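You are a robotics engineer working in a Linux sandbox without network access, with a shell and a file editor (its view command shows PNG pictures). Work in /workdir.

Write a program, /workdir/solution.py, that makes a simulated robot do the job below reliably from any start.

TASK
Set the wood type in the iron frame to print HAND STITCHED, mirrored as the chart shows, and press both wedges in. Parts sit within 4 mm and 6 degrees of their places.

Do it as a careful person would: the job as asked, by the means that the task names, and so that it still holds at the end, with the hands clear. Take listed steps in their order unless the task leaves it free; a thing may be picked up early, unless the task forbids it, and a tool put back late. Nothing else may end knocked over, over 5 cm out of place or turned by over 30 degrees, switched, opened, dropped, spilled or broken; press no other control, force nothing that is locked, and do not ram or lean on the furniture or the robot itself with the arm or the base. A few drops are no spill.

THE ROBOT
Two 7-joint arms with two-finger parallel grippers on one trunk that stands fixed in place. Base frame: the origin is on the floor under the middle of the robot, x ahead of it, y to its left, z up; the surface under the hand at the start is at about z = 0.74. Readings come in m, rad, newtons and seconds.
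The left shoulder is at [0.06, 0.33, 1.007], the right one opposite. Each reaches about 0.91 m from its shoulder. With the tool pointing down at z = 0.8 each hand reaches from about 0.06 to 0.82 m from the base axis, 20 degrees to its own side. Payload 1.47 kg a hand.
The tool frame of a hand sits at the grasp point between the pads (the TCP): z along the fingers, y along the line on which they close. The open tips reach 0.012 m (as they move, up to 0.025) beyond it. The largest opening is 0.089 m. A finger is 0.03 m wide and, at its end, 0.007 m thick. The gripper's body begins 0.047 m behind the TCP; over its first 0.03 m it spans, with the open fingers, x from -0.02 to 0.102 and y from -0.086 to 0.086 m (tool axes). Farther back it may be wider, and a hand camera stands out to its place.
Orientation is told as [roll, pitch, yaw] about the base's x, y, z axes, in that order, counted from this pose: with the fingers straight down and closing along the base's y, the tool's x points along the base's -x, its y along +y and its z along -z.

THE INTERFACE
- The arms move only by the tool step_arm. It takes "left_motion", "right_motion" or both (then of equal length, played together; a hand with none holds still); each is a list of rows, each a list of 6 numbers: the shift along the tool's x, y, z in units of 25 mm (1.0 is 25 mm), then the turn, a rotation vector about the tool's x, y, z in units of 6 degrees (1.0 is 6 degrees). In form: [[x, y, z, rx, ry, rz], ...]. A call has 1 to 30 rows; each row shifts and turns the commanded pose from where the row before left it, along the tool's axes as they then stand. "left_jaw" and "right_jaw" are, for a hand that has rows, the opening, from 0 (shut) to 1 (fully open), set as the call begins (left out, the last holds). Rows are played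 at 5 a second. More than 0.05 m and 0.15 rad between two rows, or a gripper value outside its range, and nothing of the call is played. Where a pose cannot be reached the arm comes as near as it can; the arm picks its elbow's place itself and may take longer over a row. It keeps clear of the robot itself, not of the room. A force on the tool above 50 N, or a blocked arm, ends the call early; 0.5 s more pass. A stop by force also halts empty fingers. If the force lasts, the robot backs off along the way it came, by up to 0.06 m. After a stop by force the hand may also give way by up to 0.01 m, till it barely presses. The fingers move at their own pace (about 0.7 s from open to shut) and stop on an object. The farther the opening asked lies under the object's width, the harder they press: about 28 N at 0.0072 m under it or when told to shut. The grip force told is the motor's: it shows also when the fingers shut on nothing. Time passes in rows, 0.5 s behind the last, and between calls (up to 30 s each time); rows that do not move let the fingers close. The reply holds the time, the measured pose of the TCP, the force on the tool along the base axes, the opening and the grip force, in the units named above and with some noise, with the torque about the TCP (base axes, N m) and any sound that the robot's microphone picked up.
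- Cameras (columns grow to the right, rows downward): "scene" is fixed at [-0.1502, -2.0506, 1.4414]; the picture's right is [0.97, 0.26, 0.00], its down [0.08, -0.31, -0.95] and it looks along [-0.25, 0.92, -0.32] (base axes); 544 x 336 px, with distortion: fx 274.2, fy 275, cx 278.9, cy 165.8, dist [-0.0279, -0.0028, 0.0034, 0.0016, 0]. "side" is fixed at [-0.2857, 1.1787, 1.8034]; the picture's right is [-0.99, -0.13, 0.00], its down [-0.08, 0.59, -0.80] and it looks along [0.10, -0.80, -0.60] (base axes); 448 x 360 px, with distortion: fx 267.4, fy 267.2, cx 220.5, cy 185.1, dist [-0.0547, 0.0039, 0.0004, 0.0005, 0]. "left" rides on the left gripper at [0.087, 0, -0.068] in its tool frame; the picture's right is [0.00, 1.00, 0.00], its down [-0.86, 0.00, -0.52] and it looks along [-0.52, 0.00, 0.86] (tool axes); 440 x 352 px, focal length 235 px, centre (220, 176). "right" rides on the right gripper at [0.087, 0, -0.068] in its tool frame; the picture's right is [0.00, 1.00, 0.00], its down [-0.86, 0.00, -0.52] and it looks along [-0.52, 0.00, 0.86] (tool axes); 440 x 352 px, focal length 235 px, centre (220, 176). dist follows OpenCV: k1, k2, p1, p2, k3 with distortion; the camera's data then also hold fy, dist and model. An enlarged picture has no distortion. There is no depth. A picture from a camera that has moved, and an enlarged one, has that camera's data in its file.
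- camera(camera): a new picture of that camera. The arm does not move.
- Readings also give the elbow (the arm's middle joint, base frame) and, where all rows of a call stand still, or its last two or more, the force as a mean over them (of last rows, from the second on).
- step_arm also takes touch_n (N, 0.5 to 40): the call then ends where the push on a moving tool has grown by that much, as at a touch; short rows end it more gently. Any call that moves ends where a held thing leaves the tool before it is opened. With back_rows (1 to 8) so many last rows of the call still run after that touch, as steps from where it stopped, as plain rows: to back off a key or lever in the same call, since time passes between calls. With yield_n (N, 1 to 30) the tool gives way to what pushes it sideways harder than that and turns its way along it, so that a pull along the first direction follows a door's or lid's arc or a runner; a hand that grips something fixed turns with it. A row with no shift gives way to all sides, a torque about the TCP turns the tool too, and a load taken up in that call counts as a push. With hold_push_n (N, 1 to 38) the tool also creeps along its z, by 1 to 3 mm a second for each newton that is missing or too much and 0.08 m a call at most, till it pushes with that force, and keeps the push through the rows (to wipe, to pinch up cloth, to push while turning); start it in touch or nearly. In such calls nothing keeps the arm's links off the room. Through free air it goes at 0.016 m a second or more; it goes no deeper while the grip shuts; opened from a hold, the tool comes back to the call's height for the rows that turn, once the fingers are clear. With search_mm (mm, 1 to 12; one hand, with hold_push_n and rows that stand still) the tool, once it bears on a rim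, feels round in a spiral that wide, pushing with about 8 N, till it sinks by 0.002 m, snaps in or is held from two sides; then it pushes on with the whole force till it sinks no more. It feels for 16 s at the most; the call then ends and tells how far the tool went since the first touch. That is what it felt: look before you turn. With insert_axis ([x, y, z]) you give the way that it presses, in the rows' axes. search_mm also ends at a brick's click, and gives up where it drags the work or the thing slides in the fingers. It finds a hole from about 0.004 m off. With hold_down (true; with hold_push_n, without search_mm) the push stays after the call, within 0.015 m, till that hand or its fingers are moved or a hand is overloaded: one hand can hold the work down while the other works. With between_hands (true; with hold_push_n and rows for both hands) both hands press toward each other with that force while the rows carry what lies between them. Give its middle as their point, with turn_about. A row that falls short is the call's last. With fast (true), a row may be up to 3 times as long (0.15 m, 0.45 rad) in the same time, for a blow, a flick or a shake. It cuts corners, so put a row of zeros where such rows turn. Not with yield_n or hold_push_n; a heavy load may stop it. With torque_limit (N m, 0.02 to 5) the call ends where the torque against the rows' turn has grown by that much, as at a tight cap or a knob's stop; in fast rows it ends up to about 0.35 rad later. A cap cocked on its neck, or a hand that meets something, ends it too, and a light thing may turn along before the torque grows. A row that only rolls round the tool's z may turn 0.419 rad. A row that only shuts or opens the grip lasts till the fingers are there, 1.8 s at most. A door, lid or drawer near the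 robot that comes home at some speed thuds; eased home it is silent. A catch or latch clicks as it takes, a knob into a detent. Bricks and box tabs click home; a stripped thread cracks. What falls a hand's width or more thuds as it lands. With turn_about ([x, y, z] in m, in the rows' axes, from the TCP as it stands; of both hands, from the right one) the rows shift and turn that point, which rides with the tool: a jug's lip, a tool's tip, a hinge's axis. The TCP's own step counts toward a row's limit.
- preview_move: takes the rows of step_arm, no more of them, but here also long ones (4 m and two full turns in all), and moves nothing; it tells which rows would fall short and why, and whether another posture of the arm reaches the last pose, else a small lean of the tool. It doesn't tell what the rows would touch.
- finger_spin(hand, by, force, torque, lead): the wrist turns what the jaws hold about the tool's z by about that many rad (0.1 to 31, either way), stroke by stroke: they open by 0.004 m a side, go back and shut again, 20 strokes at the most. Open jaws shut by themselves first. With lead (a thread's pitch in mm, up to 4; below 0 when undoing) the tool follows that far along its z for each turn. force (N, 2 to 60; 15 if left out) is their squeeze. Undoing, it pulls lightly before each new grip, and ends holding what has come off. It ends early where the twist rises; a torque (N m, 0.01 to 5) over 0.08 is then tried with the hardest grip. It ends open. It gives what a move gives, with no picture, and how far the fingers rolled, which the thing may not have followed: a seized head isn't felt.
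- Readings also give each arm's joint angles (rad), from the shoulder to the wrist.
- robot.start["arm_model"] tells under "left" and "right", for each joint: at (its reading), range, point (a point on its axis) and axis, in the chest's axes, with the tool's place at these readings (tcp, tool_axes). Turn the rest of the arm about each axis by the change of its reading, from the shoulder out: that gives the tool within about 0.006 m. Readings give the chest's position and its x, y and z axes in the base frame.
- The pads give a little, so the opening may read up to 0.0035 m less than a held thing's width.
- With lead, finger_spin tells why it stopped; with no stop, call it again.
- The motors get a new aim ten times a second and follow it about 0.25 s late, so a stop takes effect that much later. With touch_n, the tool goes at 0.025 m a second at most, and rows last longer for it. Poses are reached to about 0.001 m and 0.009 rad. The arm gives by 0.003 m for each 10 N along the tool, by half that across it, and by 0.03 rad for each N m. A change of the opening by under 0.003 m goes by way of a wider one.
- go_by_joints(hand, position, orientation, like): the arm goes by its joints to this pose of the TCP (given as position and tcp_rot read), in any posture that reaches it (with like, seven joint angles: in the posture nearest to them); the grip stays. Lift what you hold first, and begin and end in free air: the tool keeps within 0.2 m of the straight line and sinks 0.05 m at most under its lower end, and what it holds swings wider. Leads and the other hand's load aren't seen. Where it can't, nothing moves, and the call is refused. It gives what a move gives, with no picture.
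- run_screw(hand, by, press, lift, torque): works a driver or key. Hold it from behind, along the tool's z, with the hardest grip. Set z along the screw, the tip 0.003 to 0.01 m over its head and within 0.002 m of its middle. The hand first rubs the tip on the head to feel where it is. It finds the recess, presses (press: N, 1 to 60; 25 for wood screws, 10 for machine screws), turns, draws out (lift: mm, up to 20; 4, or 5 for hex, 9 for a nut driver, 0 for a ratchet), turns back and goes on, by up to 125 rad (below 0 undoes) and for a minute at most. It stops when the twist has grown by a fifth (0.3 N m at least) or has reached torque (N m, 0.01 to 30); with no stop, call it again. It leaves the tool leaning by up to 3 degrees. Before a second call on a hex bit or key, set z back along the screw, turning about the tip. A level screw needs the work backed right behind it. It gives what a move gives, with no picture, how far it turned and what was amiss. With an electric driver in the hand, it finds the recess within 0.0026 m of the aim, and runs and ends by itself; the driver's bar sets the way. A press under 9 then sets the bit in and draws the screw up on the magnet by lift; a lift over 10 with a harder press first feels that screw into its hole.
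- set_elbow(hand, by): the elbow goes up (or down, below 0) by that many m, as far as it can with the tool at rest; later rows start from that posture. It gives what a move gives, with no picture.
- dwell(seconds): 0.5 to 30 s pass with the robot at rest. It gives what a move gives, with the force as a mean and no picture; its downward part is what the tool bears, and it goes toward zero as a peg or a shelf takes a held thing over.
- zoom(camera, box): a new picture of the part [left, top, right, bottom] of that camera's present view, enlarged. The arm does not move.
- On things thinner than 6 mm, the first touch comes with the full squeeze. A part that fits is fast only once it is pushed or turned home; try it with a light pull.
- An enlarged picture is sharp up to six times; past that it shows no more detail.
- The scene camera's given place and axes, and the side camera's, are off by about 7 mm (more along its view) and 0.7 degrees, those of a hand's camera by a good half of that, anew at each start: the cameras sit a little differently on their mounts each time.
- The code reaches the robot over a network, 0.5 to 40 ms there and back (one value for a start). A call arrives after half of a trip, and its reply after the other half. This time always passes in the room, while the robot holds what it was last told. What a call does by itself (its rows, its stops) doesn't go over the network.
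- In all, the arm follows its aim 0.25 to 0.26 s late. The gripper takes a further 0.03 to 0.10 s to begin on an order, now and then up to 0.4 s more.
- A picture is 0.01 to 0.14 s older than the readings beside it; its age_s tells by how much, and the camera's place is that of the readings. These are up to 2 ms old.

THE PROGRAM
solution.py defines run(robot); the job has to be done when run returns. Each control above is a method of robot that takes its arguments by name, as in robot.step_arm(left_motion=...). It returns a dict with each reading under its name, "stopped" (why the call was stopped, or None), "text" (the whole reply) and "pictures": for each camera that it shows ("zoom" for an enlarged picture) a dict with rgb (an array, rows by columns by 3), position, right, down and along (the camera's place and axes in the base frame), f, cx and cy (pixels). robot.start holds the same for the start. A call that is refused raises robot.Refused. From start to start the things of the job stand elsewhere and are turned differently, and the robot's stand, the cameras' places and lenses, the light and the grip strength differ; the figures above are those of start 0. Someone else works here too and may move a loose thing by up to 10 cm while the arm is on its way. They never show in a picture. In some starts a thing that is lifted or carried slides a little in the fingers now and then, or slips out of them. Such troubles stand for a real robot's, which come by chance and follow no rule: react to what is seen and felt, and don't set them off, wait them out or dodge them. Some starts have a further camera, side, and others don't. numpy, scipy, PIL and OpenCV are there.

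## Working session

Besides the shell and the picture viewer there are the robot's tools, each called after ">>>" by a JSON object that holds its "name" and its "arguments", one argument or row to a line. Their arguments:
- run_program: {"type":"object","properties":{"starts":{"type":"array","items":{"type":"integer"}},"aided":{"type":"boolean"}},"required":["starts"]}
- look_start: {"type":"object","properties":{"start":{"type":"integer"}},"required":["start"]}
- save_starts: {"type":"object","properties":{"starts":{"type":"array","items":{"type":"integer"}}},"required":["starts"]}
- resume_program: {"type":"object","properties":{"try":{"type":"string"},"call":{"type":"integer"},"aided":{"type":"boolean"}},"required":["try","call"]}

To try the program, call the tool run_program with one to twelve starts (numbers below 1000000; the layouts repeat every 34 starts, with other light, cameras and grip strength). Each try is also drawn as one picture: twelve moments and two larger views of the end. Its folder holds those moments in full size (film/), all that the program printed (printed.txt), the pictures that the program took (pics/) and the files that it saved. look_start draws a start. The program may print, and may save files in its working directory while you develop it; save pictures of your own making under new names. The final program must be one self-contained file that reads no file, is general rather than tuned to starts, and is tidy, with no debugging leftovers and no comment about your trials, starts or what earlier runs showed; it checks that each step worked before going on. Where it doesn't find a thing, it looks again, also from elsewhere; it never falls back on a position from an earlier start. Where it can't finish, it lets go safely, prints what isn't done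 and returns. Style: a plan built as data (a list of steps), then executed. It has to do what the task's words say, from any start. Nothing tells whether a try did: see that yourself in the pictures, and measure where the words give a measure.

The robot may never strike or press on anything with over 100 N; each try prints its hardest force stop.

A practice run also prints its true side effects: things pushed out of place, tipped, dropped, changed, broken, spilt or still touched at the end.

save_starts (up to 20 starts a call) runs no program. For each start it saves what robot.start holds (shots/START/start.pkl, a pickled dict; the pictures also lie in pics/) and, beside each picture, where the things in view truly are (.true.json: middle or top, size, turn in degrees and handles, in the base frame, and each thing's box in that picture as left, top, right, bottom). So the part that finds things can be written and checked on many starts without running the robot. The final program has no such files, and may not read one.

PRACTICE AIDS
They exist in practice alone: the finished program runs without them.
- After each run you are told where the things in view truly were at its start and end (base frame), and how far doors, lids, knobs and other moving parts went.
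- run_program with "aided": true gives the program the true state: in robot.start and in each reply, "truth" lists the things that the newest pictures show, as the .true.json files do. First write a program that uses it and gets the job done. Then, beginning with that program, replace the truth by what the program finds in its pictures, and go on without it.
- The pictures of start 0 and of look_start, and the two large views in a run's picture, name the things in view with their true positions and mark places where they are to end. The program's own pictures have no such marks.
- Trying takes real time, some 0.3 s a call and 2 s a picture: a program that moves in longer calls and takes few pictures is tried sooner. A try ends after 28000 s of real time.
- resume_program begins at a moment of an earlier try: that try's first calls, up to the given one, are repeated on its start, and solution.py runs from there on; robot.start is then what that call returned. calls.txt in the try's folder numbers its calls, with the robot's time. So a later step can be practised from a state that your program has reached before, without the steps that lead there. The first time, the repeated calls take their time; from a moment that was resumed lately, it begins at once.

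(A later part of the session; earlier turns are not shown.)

View /workdir/v/a.png

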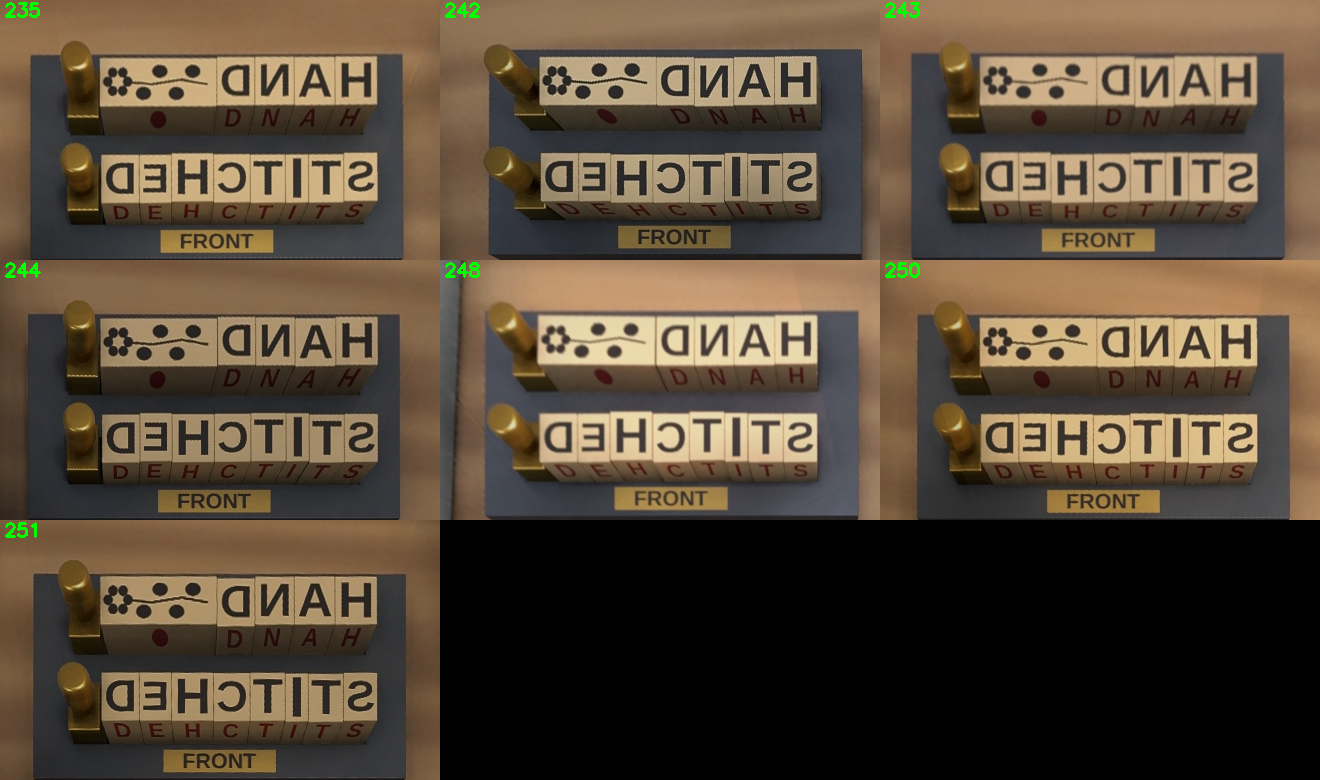

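```bash
cd /workdir; ls; ls runs | tail -20; df -h . | tail -1; diff -r src /tmp/src_026 && echo same; wc -l src/*.py
```

```text
data
dev
pics
runs
shots
solution.py
src
start0
v
021_start230
021_start232
021_start233
022_start234
022_start235
022_start236
022_start238
022_start240
022_start246
022_start254
023_start235
024_start235
025_start235
027_start235
027_start242
027_start243
027_start244
027_start248
027_start250
027_start251
/dev/vda        252G  4.1G   78G   5% /
same
   188 src/a_head.py
   148 src/b_view.py
   170 src/c_frame.py
   244 src/d_part.py
   149 src/e_find.py
   154 src/e_gwedge.py
   125 src/e_scene.py
   174 src/f_hand.py
   356 src/g_plan.py
   206 src/h_bench.py
   357 src/i_job.py
  2271 total
```

```bash
cd /workdir; cat src/h_bench.py
```

```text
# ---------------------------------------------------------------- getting about and looking round

PARKING = np.array([0.36, 0.48, 1.02])
FACING_OUT = spin(Z, np.pi) @ TOOL_DOWN
SURVEY_SPOTS = [(x, 0.41) for x in (0.34, 0.47, 0.6, 0.73)] + [(x, 0.12) for x in (0.73, 0.6, 0.47, 0.34)]
HOVER = 0.06


class Scout:
    """Brings the hands about through free air, one at a time, and keeps the scene up to date with their cameras."""

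    def __init__(self, robot):
        self.hands = [Hand(robot, name) for name in ("left", "right")]
        self.scene = Scene()
        self.puzzles = {}
        self.counted = 0
        self.headings = itertools.count(np.pi, 0.9)

    def rise(self, hand):
        """Lifts the hand, and what it holds, above everything on the bench."""
        position, tool = hand.pose
        way = Z if hand.load else way_out(tool)
        lack = self.scene.ceiling - position[2] - lowest(hand_shape(hand.opening, hand.opening, hand.load), tool)
        if lack > 3 * MM:
            hand.glide(position + way * lack / way[2], pace=0.012)

    def travel(self, hand, position, tool, joints, opening=None):
        """Brings the tool to a pose above the parts; the other hand makes way."""
        for other in self.hands:
            if other is not hand:
                self.park(other)
        self.fly(hand, position, tool, joints, opening)

    def fly(self, hand, position, tool, joints, opening):
        def way():
            widths = sorted([hand.opening, opening or hand.opening])
            return course(hand, position, tool, joints, hand_shape(*widths, hand.load), self.scene,
                          0.03 if hand.load else 0.045)

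        self.rise(hand)
        path = None if hand.twisted or hand.went_astray else way()
        if path is None:
            self.park(hand)
            path = way()
        stopped = "there is no free way" if path is None else hand.follow(*path, opening=opening)
        hand.went_astray = (stopped or np.linalg.norm(hand.pose[0] - position) > 12 * MM
                            or angle_between(hand.pose[1], tool) > 0.08)
        if hand.went_astray:
            self.scene.misses.append((position, tool))
            raise Setback(f"the {hand.name} hand did not get through: {stopped or 'it fell short'}")

    def hover(self, hand, place, tool, joints, opening=None):
        """Brings the tool to where it can come straight down to this pose."""
        way = Z if hand.load else way_out(tool)
        width = opening or hand.opening
        lack = self.scene.ceiling - place[2] - lowest(hand_shape(width, width, hand.load), tool)
        self.travel(hand, place + way * max(HOVER, lack / way[2]), tool, joints, opening)

    def park(self, hand):
        """Takes the hand out of the way, and into a good posture."""
        spot = PARKING * [1, hand.arm.side, 1]
        if np.linalg.norm(hand.pose[0] - spot) < 0.02:
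            return
        if hand.pose[0][2] < 0.95:
            self.rise(hand)
            position = hand.pose[0]
            inward = (hand.arm.shoulder - position) * [1, 1, 0]
            hand.glide(position + inward * max(1 - 0.45 / np.linalg.norm(inward), 0) + Z * max(0.95 - position[2], 0),
                       pace=0.04)
        for _ in range(3):
            with contextlib.suppress(hand.robot.Refused):
                return hand.swing(spot, FACING_OUT)
            hand.glide(hand.pose[0] + (spot + 0.1 * Z - hand.pose[0]) / 3, pace=0.04)
        raise Setback(f"the {hand.name} hand finds no way aside")

    def views_of(self, hand, point, distance, look):
        """What look() gives from up to four sides of the point."""
        views = []
        for position, tool, joints in viewpoints(hand.arm, point, distance, self.scene, next(self.headings)):
            self.travel(hand, position, tool, joints, FULL_OPENING)
            views.append(look())
        return views

    def survey(self):
        """Looks over the whole bench, finds the frame and the furniture, and sets the cameras right by the frame."""
        scene, views = self.scene, []
        for hand in self.hands:
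            self.park(hand)
        for hand in self.hands:
            for x, y in SURVEY_SPOTS:
                hand.swing(*look_pose(np.array([x, y * hand.arm.side, TABLE_Z]), 0.32, np.pi, 0))
                views.append(hand.view(3))
            hand.wood = np.median([view.wood for view in views[-len(SURVEY_SPOTS):]], 0)
            self.park(hand)
        bench = Bench(views, TABLE_Z + FRAME_HEIGHT)
        frame = locate_frame(bench) or scene.frame
        if frame is None:
            raise Setback("the frame is not in sight")
        scene.trays = locate_trays(bench, views)
        scene.chart = locate_chart(Bench(views, TABLE_Z), scene.trays)
        close = [view for hand in self.hands
                 for view in self.views_of(hand, frame.position, 0.22, functools.partial(hand.view, 2))]
        over = [view for view in views if view.shows(view.project(frame.position))]
        if scene.frame:
            self.sight_frame(over + close, guess=min(frame.both_ways(),
                                                     key=lambda way: angle_between(way.axes, scene.frame.axes)))
        else:
            self.calibrate(frame, over + close)
            for view in views + close:
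                view.refresh()
            scene.trays = locate_trays(Bench(views, TABLE_Z + FRAME_HEIGHT), views)
        self.puzzles = self.take_stock(views + close, frame.position, EVERYWHERE)
        self.counted = len(scene.parts)

    def calibrate(self, guess, views):
        """Finds the frame's place and the errors of both cameras together, and the frame's front by its label."""
        mounts = [hand.mount for hand in self.hands]
        frame, _ = fit_frame(guess, views, np.array([12, 12, 8, 5, 3, 2]) * MM, mounts=mounts)
        frame = max(frame.both_ways(), key=lambda way: label_shown(way, views))
        frame, share = fit_frame(frame, views, np.array([2, 1.2, 1.2]) * MM, mounts=mounts)
        front, back = (label_shown(way, views) for way in frame.both_ways())
        if share < 0.4 or front < back + 0.1:
            for mount in mounts:
                mount[:] = 0
            raise Setback("the frame and its label are not seen clearly")
        self.scene.frame = frame

    def explore(self, place, radius):
        """Looks at a place from several sides, and takes stock there."""
        if radius == EVERYWHERE:
            return self.survey()
        point = np.r_[place[:2], PART_LEVEL]
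        for hand in sorted(self.hands, key=lambda hand: np.linalg.norm(hand.arm.shoulder - point)):
            views = self.views_of(hand, point, 0.16 + radius, functools.partial(
                hand.view, 3, point if radius <= CLOSE_BY else None))
            if len(views) > 1:
                if self.scene.frame.covers(point, radius):
                    self.sight_frame(views)
                self.take_stock(views, point, radius)
                self.counted = max(self.counted, len(self.scene.parts))
                return

    def look_again(self, place, least):
        """Explores a place, and wider round it for as long as a part is missing."""
        for radius in (CLOSE_BY, ROUND_ABOUT, EVERYWHERE):
            if radius >= least:
                self.explore(place, radius)
                if len(self.scene.parts) >= self.counted:
                    return

    def sight_frame(self, views, load=None, guess=None):
        """Follows the frame where it has shifted."""
        far = np.array([10, 8, 5, 3, 2, 1.2, 1.2]) * MM
        fits = []
        for start, reaches in ((self.scene.frame, far[3:]), (guess or self.scene.frame, far)):
            scene = copy.deepcopy(self.scene)
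            scene.move_frame(start)
            others = [box for part in scene.parts + [load] * bool(load) for box in part.boxes()]
            fits.append(fit_frame(start, views, reaches, others))
            if fits[-1][1] > 0.85:
                break
        frame, share = fits[-1] if fits[-1][1] > fits[0][1] + 0.08 else fits[0]
        if share < 0.45:
            raise Setback("the frame is not where it was", self.scene.frame.position, EVERYWHERE)
        self.scene.move_frame(frame)

    def confirm(self, part, views):
        """Whether the views show the part at about its place; if so it takes over what they show."""
        def trial(shift, reaches, spread, doubt):
            guess = fit_part(part.at(part.position + shift, part.axes), views, np.array(reaches) * MM, others, spread)
            return guess.read(views, others, trust=min(part.lead, 25)).credit - doubt, guess

        others, far = self.scene.boxes(but=part), [3, 2, 1.2, 0.8]
        trials = [(0, far[2:], SLIDING, 0), (0, far, SLIDING, 0.02)] + [(0, far, ANY_WAY, 0.08)] * (len(views) > 1)
        trials += [(self.scene.frame.axes @ way * 2.2 * MM, far[2:], SLIDING, 0.04) for way in (X, -X, Y, -Y)]
        _, seen = max(itertools.starmap(trial, trials), key=lambda found: found[0])
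        packed = any(slot.holds(seen, self.scene.frame) for row in SLOTS.values() for slot in row)
        if seen.credit < (0.35 if packed else CREDIBLE):
            return False
        vars(part).update(vars(seen.level()))
        return True

    def take_stock(self, views, point, radius):
        """Brings the parts round the point up to date. Returns, by kind of part, the places that stay unexplained."""
        def wanted(points, beyond=0.0):
            near = np.linalg.norm((points - point)[..., :2], axis=-1) < radius + beyond
            return near & (np.abs(points[..., 1]) < 0.6) & (scene.chart is None or scene.chart.distance(points) > 0)

        scene = self.scene
        lost = [part for part in scene.parts if wanted(part.position) and not (part.sure and self.confirm(part, views))]
        scene.parts = [part for part in scene.parts if part not in lost]
        for slot in (slot for row in SLOTS.values() for slot in row[:-1]):
            block = slot.block(scene.frame)
            if (wanted(block.position) and rests(block, scene.boxes(), 4 * MM) and self.confirm(block, views)
                    and block.sure and slot.holds(block, scene.frame) and rests(block, scene.boxes(), 2 * MM)):
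                scene.parts.append(block)
        puzzles = {Block: find_blocks(views, scene, wanted)[:6], Wedge: find_wedges(views, scene, wanted)[:6]}
        for part in lost:
            if part.sure and is_plausible(part, scene.boxes()):
                scene.parts += [part] * bool(is_buried(part, scene) or self.confirm(part, views))
        for part in scene.parts:
            if wanted(part.position) and radius < EVERYWHERE:
                part.just_seen = True
        return puzzles
```

```bash
cd /workdir; cat src/f_hand.py
```

```text
# ---------------------------------------------------------------- the arms

# The elbow and the wrist are kept at least so far bent; near straight the arm can no longer follow a line.
LEAST_BEND = {3: 0.62, 5: 0.05}


class Arm:
    """One arm's joints: the forward model, and postures with the elbow up for many poses at once."""

    def __init__(self, start, name):
        model = start["arm_model"][name]
        chest = np.array(start["chest position"])
        self.side = 1 if name == "left" else -1
        self.at = np.array(model["at"])
        self.limits = np.array(model["range"])
        self.limits[list(LEAST_BEND), 0] = list(LEAST_BEND.values())
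        self.points = np.array(model["point"]) + chest
        self.axes = unit(np.array(model["axis"]))
        self.tcp = np.array(model["tcp"]) + chest
        self.tool = Rotation.from_matrix(np.array(model["tool_axes"]).T).as_matrix()
        self.shoulder = self.points[0]

    def forward(self, joints):
        """The tool's positions and axes, and each joint's points and axes."""
        turn, shift = np.tile(np.eye(3), (len(joints), 1, 1)), np.zeros((len(joints), 3))
        points, axes = [], []
        for i in range(7):
            points.append(turn @ self.points[i] + shift)
            axes.append(turn @ self.axes[i])
            turn = turn @ spin(self.axes[i], joints[:, i] - self.at[i])
            shift = points[-1] - turn @ self.points[i]
        return turn @ self.tcp + shift, turn @ self.tool, np.stack(points, 1), np.stack(axes, 1)

    def solve(self, positions, tools, seed=None):
        """Joint angles for the poses, and their least distance from a limit (below 0: out of reach)."""
        if seed is None:
            away = positions - 0.2 * tools[:, :, 2] - self.shoulder
            joints = np.tile([0.0, 0.3, 0.0, 1.4, 0.0, 1.1, 0.0], (len(positions), 1))
            joints[:, 0] = -self.side * np.arctan2(away[:, 1], away[:, 0])
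            _, now, _, axes = self.forward(joints)
            x_now, x_aim = now[:, :, 0], tools[:, :, 0]
            joints[:, 6] = np.arctan2((np.cross(x_now, x_aim) * axes[:, 6]).sum(1), (x_now * x_aim).sum(1))
        else:
            joints = seed.copy()
        free = np.array([1, 1, 0.05, 1, 1, 1, 1])
        for _ in range(20 if seed is None else 8):
            position, tool, points, axes = self.forward(joints)
            miss = np.concatenate([positions - position, 0.2 * turn_between(tool, tools)], 1)
            slopes = np.concatenate([np.cross(axes, position[:, None] - points), 0.2 * axes], 2) * free[:, None]
            gram = slopes.transpose(0, 2, 1) @ slopes + 1e-4 * np.eye(6)
            step = (slopes @ np.linalg.solve(gram, miss[..., None]))[..., 0] * free
            joints += step * np.minimum(1, 0.4 / (np.abs(step).max(1, keepdims=True) + 1e-9))
        if seed is None:
            joints[:, 6] = wrap(joints[:, 6])
        room = np.minimum(joints - self.limits[:, 0], self.limits[:, 1] - joints).min(1)
        return joints, np.where(np.linalg.norm(miss, axis=1) < MM, room, -1.0)


class Hand:
    """One hand with its camera: moves, readings and pictures. load is the part it holds, in the tool's frame."""

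    def __init__(self, robot, name):
        self.robot = robot
        self.name = name
        self.arm = Arm(robot.start, name)
        self.reply = robot.start
        self.mount = np.zeros(6)
        self.wood = None
        self.load = self.grip = None
        self.off_centre = [0.0]
        self.heard_snap = self.went_astray = False

    def reading(self, name):
        return np.array(self.reply[f"{self.name}_{name}"])

    @property
    def pose(self):
        return self.reading("position"), Rotation.from_euler("xyz", self.reading("tcp_rot")).as_matrix() @ TOOL_DOWN

    @property
    def opening(self):
        return float(self.reading("grip_width"))

    @property
    def twisted(self):
        """Whether the arm has drifted far from the postures that are planned with."""
        joints = self.reading("joint angles")
        return joints[5] < 0 or (abs(joints[2]) > 0.8 and not self.load)

    @property
    def held(self):
        """The load where it is in the room."""
        position, tool = self.pose
        return self.load.at(position + tool @ self.load.position, tool @ self.load.axes)

    def note_held(self, part):
        """Takes the part as the load. The pads square and centre it, so a steady offset across them is the camera's."""
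        position, tool = self.pose
        axes = tool.T @ part.axes
        self.load = part.at((part.position - position) @ tool, least_turn(axes @ self.grip.turn[:, 1], Y) @ axes)
        self.load.position[1] = np.median(self.off_centre)

    def look_at_load(self):
        """Sees how the load sits between the fingers now. Returns the view."""
        view = self.view(2, self.held.position)
        position, tool = self.pose
        seen = fit_held(self.held, view, tool)
        if seen:
            self.off_centre.append((seen.position - position) @ tool[:, 1])
            self.note_held(seen)
        return view

    def pose_for(self, position, axes):
        """The tool pose that gives the load this pose."""
        tool = axes @ self.load.axes.T
        return position - tool @ self.load.position, tool

    def play(self, rows, opening=None, **options):
        if opening is not None:
            options[self.name + "_jaw"] = float(np.clip(opening / FULL_OPENING, 0, 1))
        options[self.name + "_motion"] = np.asarray(rows, float).tolist()
        self.reply = self.robot.step_arm(**options)
        for line in self.reply["text"].splitlines():
            for sound in re.findall("snap|pop", line) if "heard" in line else []:
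                self.heard_snap = sound == "snap"
        if self.load and self.opening < self.grip.width - 6 * MM:
            name, place, self.load = self.load.name, self.held.position, None
            raise Setback(f"{name} slipped out of the fingers", place, ROUND_ABOUT)
        return self.reply["stopped"]

    def rest(self, rows=1, opening=None, **options):
        return self.play(np.zeros((rows, 6)), opening, **options)

    def follow(self, positions, tools, **options):
        """Moves the tool through these poses, one to a row. Returns why it stopped early, or None."""
        start, axes = self.pose
        before = np.r_[[axes], tools[:-1]]
        shifts = np.einsum("nc,nck->nk", np.diff(np.r_[[start], positions], axis=0), before)
        turns = Rotation.from_matrix(before.transpose(0, 2, 1) @ tools).as_rotvec()
        rows = np.r_[np.c_[shifts / ROW_SHIFT, turns / ROW_TURN], np.zeros((1, 6))]
        for first in range(0, len(rows), 30):
            if self.play(rows[first:first + 30], **options):
                return self.reply["stopped"]
        return None

    def glide(self, position, tool=None, pace=0.025, **options):
        """Moves the tool along a straight line, pace metres a row. Returns why it stopped early, or None."""
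        start, axes = self.pose
        turn = turn_between(axes, axes if tool is None else tool)
        count = int(max(np.linalg.norm(position - start) / pace, np.linalg.norm(turn) / 0.1)) + 1
        shares = np.linspace(0, 1, count + 1)[1:, None]
        return self.follow(start + shares * (position - start), turn_by(shares * turn) @ axes, **options)

    def swing(self, position, tool):
        """Goes by the joints, high over the bench."""
        joints = self.arm.solve(position[None], tool[None])[0][0]
        self.reply = self.robot.go_by_joints(
            hand=self.name, position=position.tolist(), like=joints.tolist(),
            orientation=Rotation.from_matrix(tool @ TOOL_DOWN).as_euler("xyz").tolist())
        self.rest(1, None if self.load else FULL_OPENING)

    def view(self, zoom, point=None):
        """The camera's whole field, made sharp by enlarged tiles: everywhere, or only round the point."""
        whole = self.robot.camera(camera=self.name)["pictures"][self.name]
        corners = grid(range(zoom), range(zoom)) * PICTURE
        if point is not None:
            pixel = View(whole, self.pose, self.mount, self.opening, self.wood).project(point)
            corners = [np.clip(np.round(pixel * zoom - PICTURE / 2), 0, PICTURE * (zoom - 1))]
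        boxes = [(np.r_[corner, corner + PICTURE] / zoom).tolist() for corner in corners]
        tiles = [self.robot.zoom(camera=self.name, box=box)["pictures"]["zoom"] for box in boxes]
        gap = self.opening + (3 * MM if self.load else 0)
        return View(stitch(whole, tiles, zoom), self.pose, self.mount, gap, self.wood)
```

```bash
cd /workdir; rm -rf runs/027_*/pics; cat runs/027_start248/printed.txt | head -40; echo; awk '$1+0>280 && $1+0<320' runs/027_start248/track.txt | head -60; ls runs/027_start248
```

```text
While trying to set A (place 2 from the right in the back row): the left hand finds no way aside
The type is set and both wedges are pressed in.

284.6 play left 24 free ok [1.8 1.7 1.6] [ 1.9  3.1 -2.4] [] [-2.22  0.72  1.61  2.85  0.34 -0.09 -1.48]
284.6 view left [-1.2  0.3 -0.1] [ 0.4 -1.1  1.7]
286.6 play left 3 free ok [2.2 0.5 0.4] [ 0.6 -0.3 -4.2] ['touch_n'] [-2.08  0.81  1.42  2.85  0.31 -0.2  -1.55]
288.6 play left 7 free ok [-0.2  0.1  0.6] [-0.8 -3.6 -6. ] ['touch_n'] [-1.98  0.89  1.27  2.84  0.27 -0.28 -1.61]
289.9 play left 3 free ok [-0.2  0.1  0.7] [-0.8 -3.6 -6. ] [] [-1.98  0.89  1.27  2.84  0.27 -0.28 -1.61]
292.0 play left 8 load ok [0.1 0.6 1.6] [-0.  -1.8 -2. ] [] [-2.34  0.71  1.72  2.88  0.3  -0.04 -1.41]
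293.3 play left 4 load ok [3.  0.9 0. ] [ 1.3 -2.3 -2.6] [] [-2.83  0.69  2.29  2.81  0.32  0.32 -1.2 ]
294.4 play left 3 load ok [ 32.5 -14.8 -75.4] [-148.2 -777.5 -356.9] [] [-3.    0.87  2.41  2.77  0.11  0.56 -0.99]
295.6 play left 3 load ok [ 22.2 -10.4 -15.3] [-148.2 -777.5 -356.9] [] [-3.    1.    2.41  2.7  -0.04  0.71 -0.85]
296.5 play left 2 load ok [14.8 -5.3 23.4] [-148.2 -777.5 -356.9] [] [-2.97  1.08  2.41  2.65 -0.13  0.82 -0.76]
296.5 view left [-1.1  0.5 -0.4] [ 0.1 -2.1  1.2]
301.6 play left 20 load ok [209.6 -79.5 102.2] [-145.7 -777.  -358.1] [] [-1.11  0.69  0.85  1.84  0.26  1.1   1.09]
301.6 view left [-0.8 -0.3  0. ] [ 1.6 -0.9  1.2]
304.2 play left 3 load ok [236.3 -82.2  92.7] [-152.3 -778.1 -356.7] ['touch_n'] [-1.07  0.76  0.8   1.85  0.23  1.02  1.07]
306.6 play left 9 load STOP [254.5 -80.9  90.7] [-150.4 -779.  -359.6] ['touch_n'] [-1.05  0.8   0.78  1.83  0.2   1.    1.07]
307.9 play left 3 load ok [0. 0. 0.] [0. 0. 0.] [] [-1.05  0.8   0.78  1.83  0.2   1.    1.07]
309.6 play left 6 free ok [ 0.3 -0.6 -0.6] [0. 0. 1.] [] [-1.09  0.68  0.83  1.82  0.26  1.1   1.1 ]
309.6 view left [-0.7 -0.4  0. ] [ 0.8  0.6 -0.2]
311.2 play left 4 free ok [-0.2  0.7 -1.4] [0. 0. 1.] [] [-1.38  0.3   1.01  2.    0.46  1.3   1.02]
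314.9 play left 1 free ok [-0.2 -0.3 -0.4] [ 2.  -2.   0.4] [] [-0.48 -0.49  0.01  2.35  0.01  1.28 -0.47]
318.3 play left 14 free ok [1.  0.8 0. ] [-1.  -4.  -1.5] [] [-0.21  0.29  0.12  2.02 -0.04  0.84 -1.66]
318.3 view left [-0.9  0.7  0.1] [-0.5  0.2  0.9]
arm.pkl
calls.txt
d01_stock.pkl
d02_stock.pkl
d03_stock.pkl
d04_setback.pkl
d05_stock.pkl
film
film.png
log.txt
printed.txt
solution.py
track.txt
```

```bash
cd /workdir; cat src/i_job.py
```

```text
# ---------------------------------------------------------------- handling the parts

# The room that the hand wants round it; the second is for when nothing else will do.
MARGINS = (1.2 * MM, -1.5 * MM)
PRESS_FORCES = (12, 25)


class Worker(Scout):
    """Takes parts up, puts them down and sets them in the frame."""

    def __init__(self, robot):
        super().__init__(robot)
        self.settings = Counter()
        self.snapped, self.pressed = set(), set()

    def pick(self, part, move):
        """Takes the part as planned. Returns False, with empty fingers, where it lies otherwise than was thought."""
        def grasp():
            return part.position + lean @ part.axes @ move.offset, lean @ part.axes @ grip.turn

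        hand, grip, opening, joints, lean = move.hold
        expected, just_seen = copy.copy(part), part.just_seen
        self.hover(hand, *grasp(), joints, opening)
        seen = self.confirm(part, [hand.view(2, part.position)])
        part.just_seen = False
        if not seen and not just_seen:
            raise Setback(f"{part.name} is not where it was", part.position, ROUND_ABOUT)
        if (part.name != expected.name or np.linalg.norm(part.position - expected.position) > 4 * MM
                or angle_between(part.axes, expected.axes) > 0.15):
            return False
        place, tool = grasp()
        stopped = (hand.glide(place + way_out(tool) * 0.03, tool, touch_n=6)
                   or hand.glide(place, tool, pace=0.005, touch_n=5))
        if stopped and np.linalg.norm(hand.pose[0] - place) > 2.5 * MM:
            self.scene.misses.append((place, tool))
            raise Setback(f"the fingers did not get round {part.name}", part.position)
        hand.rest(3, 0.0)
        if abs(hand.opening - grip.width) > (3 * MM if part.sure else 7 * MM):
            reason = f"the fingers stopped {hand.opening / MM:.0f} mm apart, which does not fit {part.name}"
            hand.rest(3, max(opening, hand.opening + 5 * MM))
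            self.scene.misses.append((place, tool))
            part.lead = 0.0
            raise Setback(reason, part.position)
        self.scene.parts.remove(part)
        hand.grip = grip
        hand.note_held(part)
        return True

    def carry(self, hand, move):
        """Brings the load over the move's end and sees how it sits in the fingers there."""
        self.hover(hand, *hand.pose_for(move.end.position, move.end.axes), move.joints)
        return hand.look_at_load()

    def way_for_load(self, hand, stances):
        return best_transfer(hand.held, [present_hold(hand)], stances, self.scene, -0.5 * MM)

    def release(self, hand, end):
        """Lets go of the load, which is to rest like end, draws back and sees that it does."""
        part = hand.load.at(np.r_[hand.held.position[:2], end.position[2]], end.axes)
        part.just_seen = False
        hand.rest(3, hand.grip.width + RELEASE_GAP)
        hand.load = None
        position, tool = hand.pose
        hand.glide(position + way_out(tool) * HOVER, pace=0.012)
        view = hand.view(2, part.position)
        try:
            if self.scene.frame.covers(part.position, 0):
                self.sight_frame([view], part)
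        finally:
            self.scene.parts.append(part)
        if not self.confirm(part, [view]):
            raise Setback(f"{part.name} does not rest as it was put", part.position)

    def lower(self, hand, move, insist=False):
        """Puts the load down in the open. Unless it is to insist, it keeps the load where that lands too high."""
        place, tool = hand.pose_for(move.end.position, move.end.axes)
        if not hand.glide(place + 0.02 * Z, tool, touch_n=6):
            hand.glide(place - 2 * MM * Z, tool, pace=0.003, touch_n=3.5)
        if hand.pose[0][2] - place[2] > 6 * MM and not insist:
            self.scene.misses.append((place, tool))
            raise Setback(f"{hand.load.name} met something on its way down", move.end.position)
        self.release(hand, move.end)

    def put_away(self, hand):
        """Puts the load down in the open, as it is held now."""
        self.rise(hand)
        hand.look_at_load()
        held, goal = hand.held, self.scene.frame.position
        move = self.way_for_load(hand, open_stances(held, [hand], self.scene, goal))
        if move is None:
            spots, _ = open_spots(held, [hand], self.scene, goal, None)
            spot = spots[0] if len(spots) else np.r_[held.position[:2], TABLE_Z]
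            end = held.at(spot + Z * (np.abs(held.axes[2]) @ held.half), held.axes)
            move = Transfer(0, present_hold(hand), None, end, hand.reading("joint angles"), False)
        self.carry(hand, move)
        self.lower(hand, move, insist=True)

    def aim(self, hand, slot, left, up):
        """The tool pose that has the load so far to the left of its place and so far above it."""
        frame = self.scene.frame
        axes = min(frame.axes @ slot.turns, key=lambda axes: angle_between(axes, hand.held.axes))
        return hand.pose_for(frame.to_base(slot.place + [-left, 0, up]), axes)

    def enter(self, hand, slot, left):
        """Brings the load straight down into the channel, so far to the left of its place."""
        def height():
            return hand.pose[0][2] - self.aim(hand, slot, left, 0)[0][2]

        def go(up, **options):
            return hand.glide(*self.aim(hand, slot, left, up), **options)

        over_rim = CHANNEL_DEPTH + 2.5 * MM
        for attempt in range(5):
            if height() > over_rim + 5 * MM:
                go(TYPE_HEIGHT + 5 * MM, touch_n=6)
            go(over_rim, pace=0.004, touch_n=5)
            self.sight_frame([hand.look_at_load()], hand.held)
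            if height() > over_rim + 5 * MM:
                left += MM
                continue
            for _ in range(3):
                miss = self.scene.frame.to_local(hand.held.position)[1] - slot.place[1]
                if abs(miss) > 0.35 * MM:
                    go(over_rim, touch_n=5)
            go(MM, pace=0.0015, touch_n=7)
            if attempt and height() > 6.5 * MM:
                hand.rest(2, hold_push_n=5, search_mm=2.5)
                self.sight_frame([hand.view(2, hand.held.position)], hand.held)
            if height() < 5.5 * MM:
                return
        self.scene.misses.append(hand.pose)
        raise Setback(f"{slot} does not go in", self.scene.frame.to_base(slot.place))

    def insert(self, hand, slot):
        """Sets the load in its slot: type is slid up against its neighbour, a wedge is pushed into the gap."""
        self.settings[slot] += 1
        self.snapped.discard(slot)
        self.pressed.discard(slot)
        hand.heard_snap = False
        if slot.name == "wedge":
            self.enter(hand, slot, 0)
            hand.glide(*self.aim(hand, slot, 0, -5 * MM), pace=MM, touch_n=9)
        else:
            lags = [before.place[0] - self.scene.frame.to_local(part.position)[0]
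                    for before, part in zip(SLOTS[slot.row], self.scene.row(slot.row))]
            self.enter(hand, slot, max([0] + lags[-1:]) + 3.5 * MM)
            frame = self.scene.frame
            way = (slot.place - frame.to_local(hand.held.position)) * [1, 0, 1] + [0.5 * MM, 0, MM]
            hand.glide(hand.pose[0] + frame.axes @ way, pace=MM, touch_n=6)
        axes = self.aim(hand, slot, 0, 0)[1] @ hand.load.axes
        self.release(hand, hand.load.at(self.scene.frame.to_base(slot.place), axes))
        if hand.heard_snap:
            self.snapped.add(slot)

    def transfer(self, part, move, slot=None):
        """Carries out one pick and place, if the part still lies and then sits in the fingers as it must for that."""
        hand, end = move.hold.hand, move.end
        if not self.pick(part, move):
            return
        view = self.carry(hand, move)
        if move.final:
            self.sight_frame([view], hand.held)
        stance = (slot_stance(slot, self.scene.frame) if move.final
                  else Stance(end.position[None], end.axes[None], np.zeros(1), False))
        if not self.way_for_load(hand, [stance]):
            self.scene.misses.append(hand.pose_for(end.position, end.axes))
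            self.put_away(hand)
        elif move.final:
            self.insert(hand, slot)
        else:
            self.lower(hand, move)

    def move_aside(self, parts, margins=MARGINS):
        """Moves the first of the parts that can be taken into the open. Returns whether there was one."""
        scene = self.scene
        for margin, part in itertools.product(margins, parts):
            if margin > 0 and is_buried(part, scene):
                continue
            holds = holds_for(part, self.hands, scene, scene.boxes(but=part), margin)
            stances = open_stances(part, self.hands, scene, scene.frame.position, but=part)
            move = best_transfer(part, holds, stances, scene, MARGINS[0])
            if move:
                self.transfer(part, move)
                return True
        return False

    def push_down(self, slot, force):
        """Presses on the wedge's knob with the shut fingertips, and notes whether that is all that can be done."""
        wedge = self.scene.row(slot.row)[slot.index]
        knob = wedge.position * [1, 1, 0] + Z * (self.scene.frame.position[2] - CHANNEL_DEPTH + 2 * WEDGE_HALF[2])
        headings, tilts = grid(HEADINGS, np.radians([0, 15, 30])).T
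        tools = spin(Z, headings) @ spin(Y, -tilts) @ TOOL_DOWN
        places = knob - tools[:, :, 2] * finger_reach(0) + tools[:, :, 0] * (0.012 * np.sign(tilts))[:, None]
        options = []
        for hand in self.hands:
            joints, costs = postures(hand.arm, places, tools, self.scene)
            costs += 10 * tilts + 0.15 * np.abs(joints - hand.reading("joint angles")).max(1)
            options += zip(costs, itertools.repeat(hand), places, tools, joints)
        cost, hand, place, tool, joints = min(options, key=lambda option: option[0])
        if not np.isfinite(cost):
            raise Setback("the wedge is out of reach")
        self.hover(hand, place, tool, joints, 2 * MM)
        hand.heard_snap = slot in self.snapped
        hand.glide(place + 0.012 * Z, tool, opening=0.0, touch_n=6)
        hand.glide(place - (3 * MM + force * 0.4 * MM) * Z, tool, pace=0.0015, touch_n=force)
        self.rise(hand)
        if hand.heard_snap:
            self.snapped.add(slot)
        if hand.heard_snap or (force == PRESS_FORCES[-1] and self.settings[slot] > 2):
            self.pressed.add(slot)


# ---------------------------------------------------------------- the job

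Step = namedtuple("Step", "title action tries")


class Job(Worker):
    """The steps of the job. Each does the next thing that it needs, and returns True once nothing is left to do."""

    def __init__(self, robot):
        super().__init__(robot)
        self.doubts = []

    def look_over(self):
        self.survey()
        return True

    def read_unclear(self):
        unclear = [part for part in self.scene.parts if not part.sure and not part.just_seen]
        if unclear:
            self.explore(unclear[0].position, CLOSE_BY)
            unclear[0].just_seen = True
        return not unclear

    def seek(self, name):
        """Tries the next thing that may bring a missing piece to light."""
        if not self.read_unclear():
            return
        doubtful = [part for part in self.scene.loose() if not (part.sure and (part.face_read or name == "wedge"))]
        if self.move_aside(sorted(doubtful, key=lambda part: part.sure)):
            return
        puzzles = self.puzzles[Wedge if name == "wedge" else Block]
        if puzzles:
            self.explore(puzzles.pop(0), CLOSE_BY)
        else:
            self.survey()

    def clear_frame(self):
        strays = sorted(self.scene.strays(), key=lambda part: -part.position[2])
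        if strays and not self.move_aside(strays):
            raise Setback("what lies in the frame cannot be taken", strays[0].position)
        return not strays

    def fill(self, slot):
        """Sets the row up to this slot."""
        scene = self.scene
        if not self.clear_frame():
            return False
        count = len(scene.row(slot.row))
        if count > slot.index:
            return True
        slot = SLOTS[slot.row][count]
        parts = [part for part in scene.loose() if part.name == slot.name and part.sure]
        if not parts:
            self.seek(slot.name)
            return False
        for margin in MARGINS:
            plans = [(plan_transfers(part, slot, self.hands, scene, margin), part)
                     for part in parts if margin < 0 or not is_buried(part, scene)]
            plans = [(moves, part) for moves, part in plans if moves]
            if plans:
                moves, part = min(plans, key=lambda plan: sum(move.cost for move in plan[0]))
                self.transfer(part, moves[0], slot)
                return False
            around = [other for other in scene.loose()
                      if other is not parts[0] and other.distance(parts[0].corners()).min() < 0.03]
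            if self.move_aside(sorted(around, key=lambda other: other.distance(parts[0].position)), [margin]):
                return False
        raise Setback(f"there is no way to take {slot.name}", parts[0].position)

    def press(self, slot):
        """Presses the row's wedge home; one that does not snap in is taken out to be set afresh, up to twice."""
        if not self.fill(slot):
            return False
        for force in PRESS_FORCES:
            if slot not in self.pressed:
                self.push_down(slot, force)
        if slot in self.pressed:
            return True
        self.move_aside(self.scene.row(slot.row)[-1:])
        return False

    def check(self):
        """Looks at the forme from all sides; what is amiss is put right before the next look."""
        rows = SLOTS.values()
        if not (all(self.fill(row[-2]) for row in rows) and all(self.press(row[-1]) for row in rows)):
            return False
        self.explore(self.scene.frame.position, 0.1)
        return not self.scene.strays() and all(len(self.scene.row(row)) == len(SLOTS[row]) for row in SLOTS)

    def tidy_up(self):
        """Puts down what is still held, and looks again where something went wrong."""
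        for hand in self.hands:
            if hand.load:
                self.put_away(hand)
        while self.doubts:
            self.look_again(*self.doubts.pop())

    def perform(self, step):
        """Works at a step till it is done. A refused call or a fit that breaks down costs a try, like a setback."""
        for _ in range(step.tries):
            try:
                self.tidy_up()
                if step.action(self):
                    return True
            except Exception as trouble:
                print(f"While trying to {step.title}: {trouble}")
                if getattr(trouble, "place", None) is not None:
                    self.doubts.append((trouble.place, trouble.radius))
        return False

    def withdraw(self):
        """Lets go of what is still held, where it stands safely, and takes both hands clear."""
        self.doubts.clear()
        for hand in self.hands:
            if hand.load:
                hand.glide(hand.pose[0] * [1, 1, 0] + TABLE_Z * Z, pace=0.005, touch_n=4)
                hand.rest(3, hand.grip.width + RELEASE_GAP)
                hand.load = None
            self.park(hand)
        return True


def make_plan():
    plan = [Step("look over the bench", Job.look_over, 3),
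            Step("read the unclear pieces", Job.read_unclear, 12),
            Step("clear the frame", Job.clear_frame, 25)]
    type_slots = [slot for row in SLOTS.values() for slot in row[:-1]]
    wedge_slots = [row[-1] for row in SLOTS.values()]
    plan += [Step(f"set {slot}", functools.partial(Job.fill, slot=slot), 25) for slot in type_slots + wedge_slots]
    plan += [Step(f"press {slot}", functools.partial(Job.press, slot=slot), 12) for slot in wedge_slots]
    return plan + [Step("check the forme", Job.check, 25)]


def run(robot):
    job, plan = Job(robot), make_plan()
    for _ in range(3):
        undone = list(itertools.dropwhile(job.perform, plan))
        if not undone:
            break
    job.perform(Step("take the hands clear", Job.withdraw, 3))
    titles = [step.title for step in undone] + [f"make {slot} snap in" for slot in job.pressed - job.snapped]
    for title in titles:
        print("Not done:", title)
    if not titles:
        print("The type is set and both wedges are pressed in.")
```

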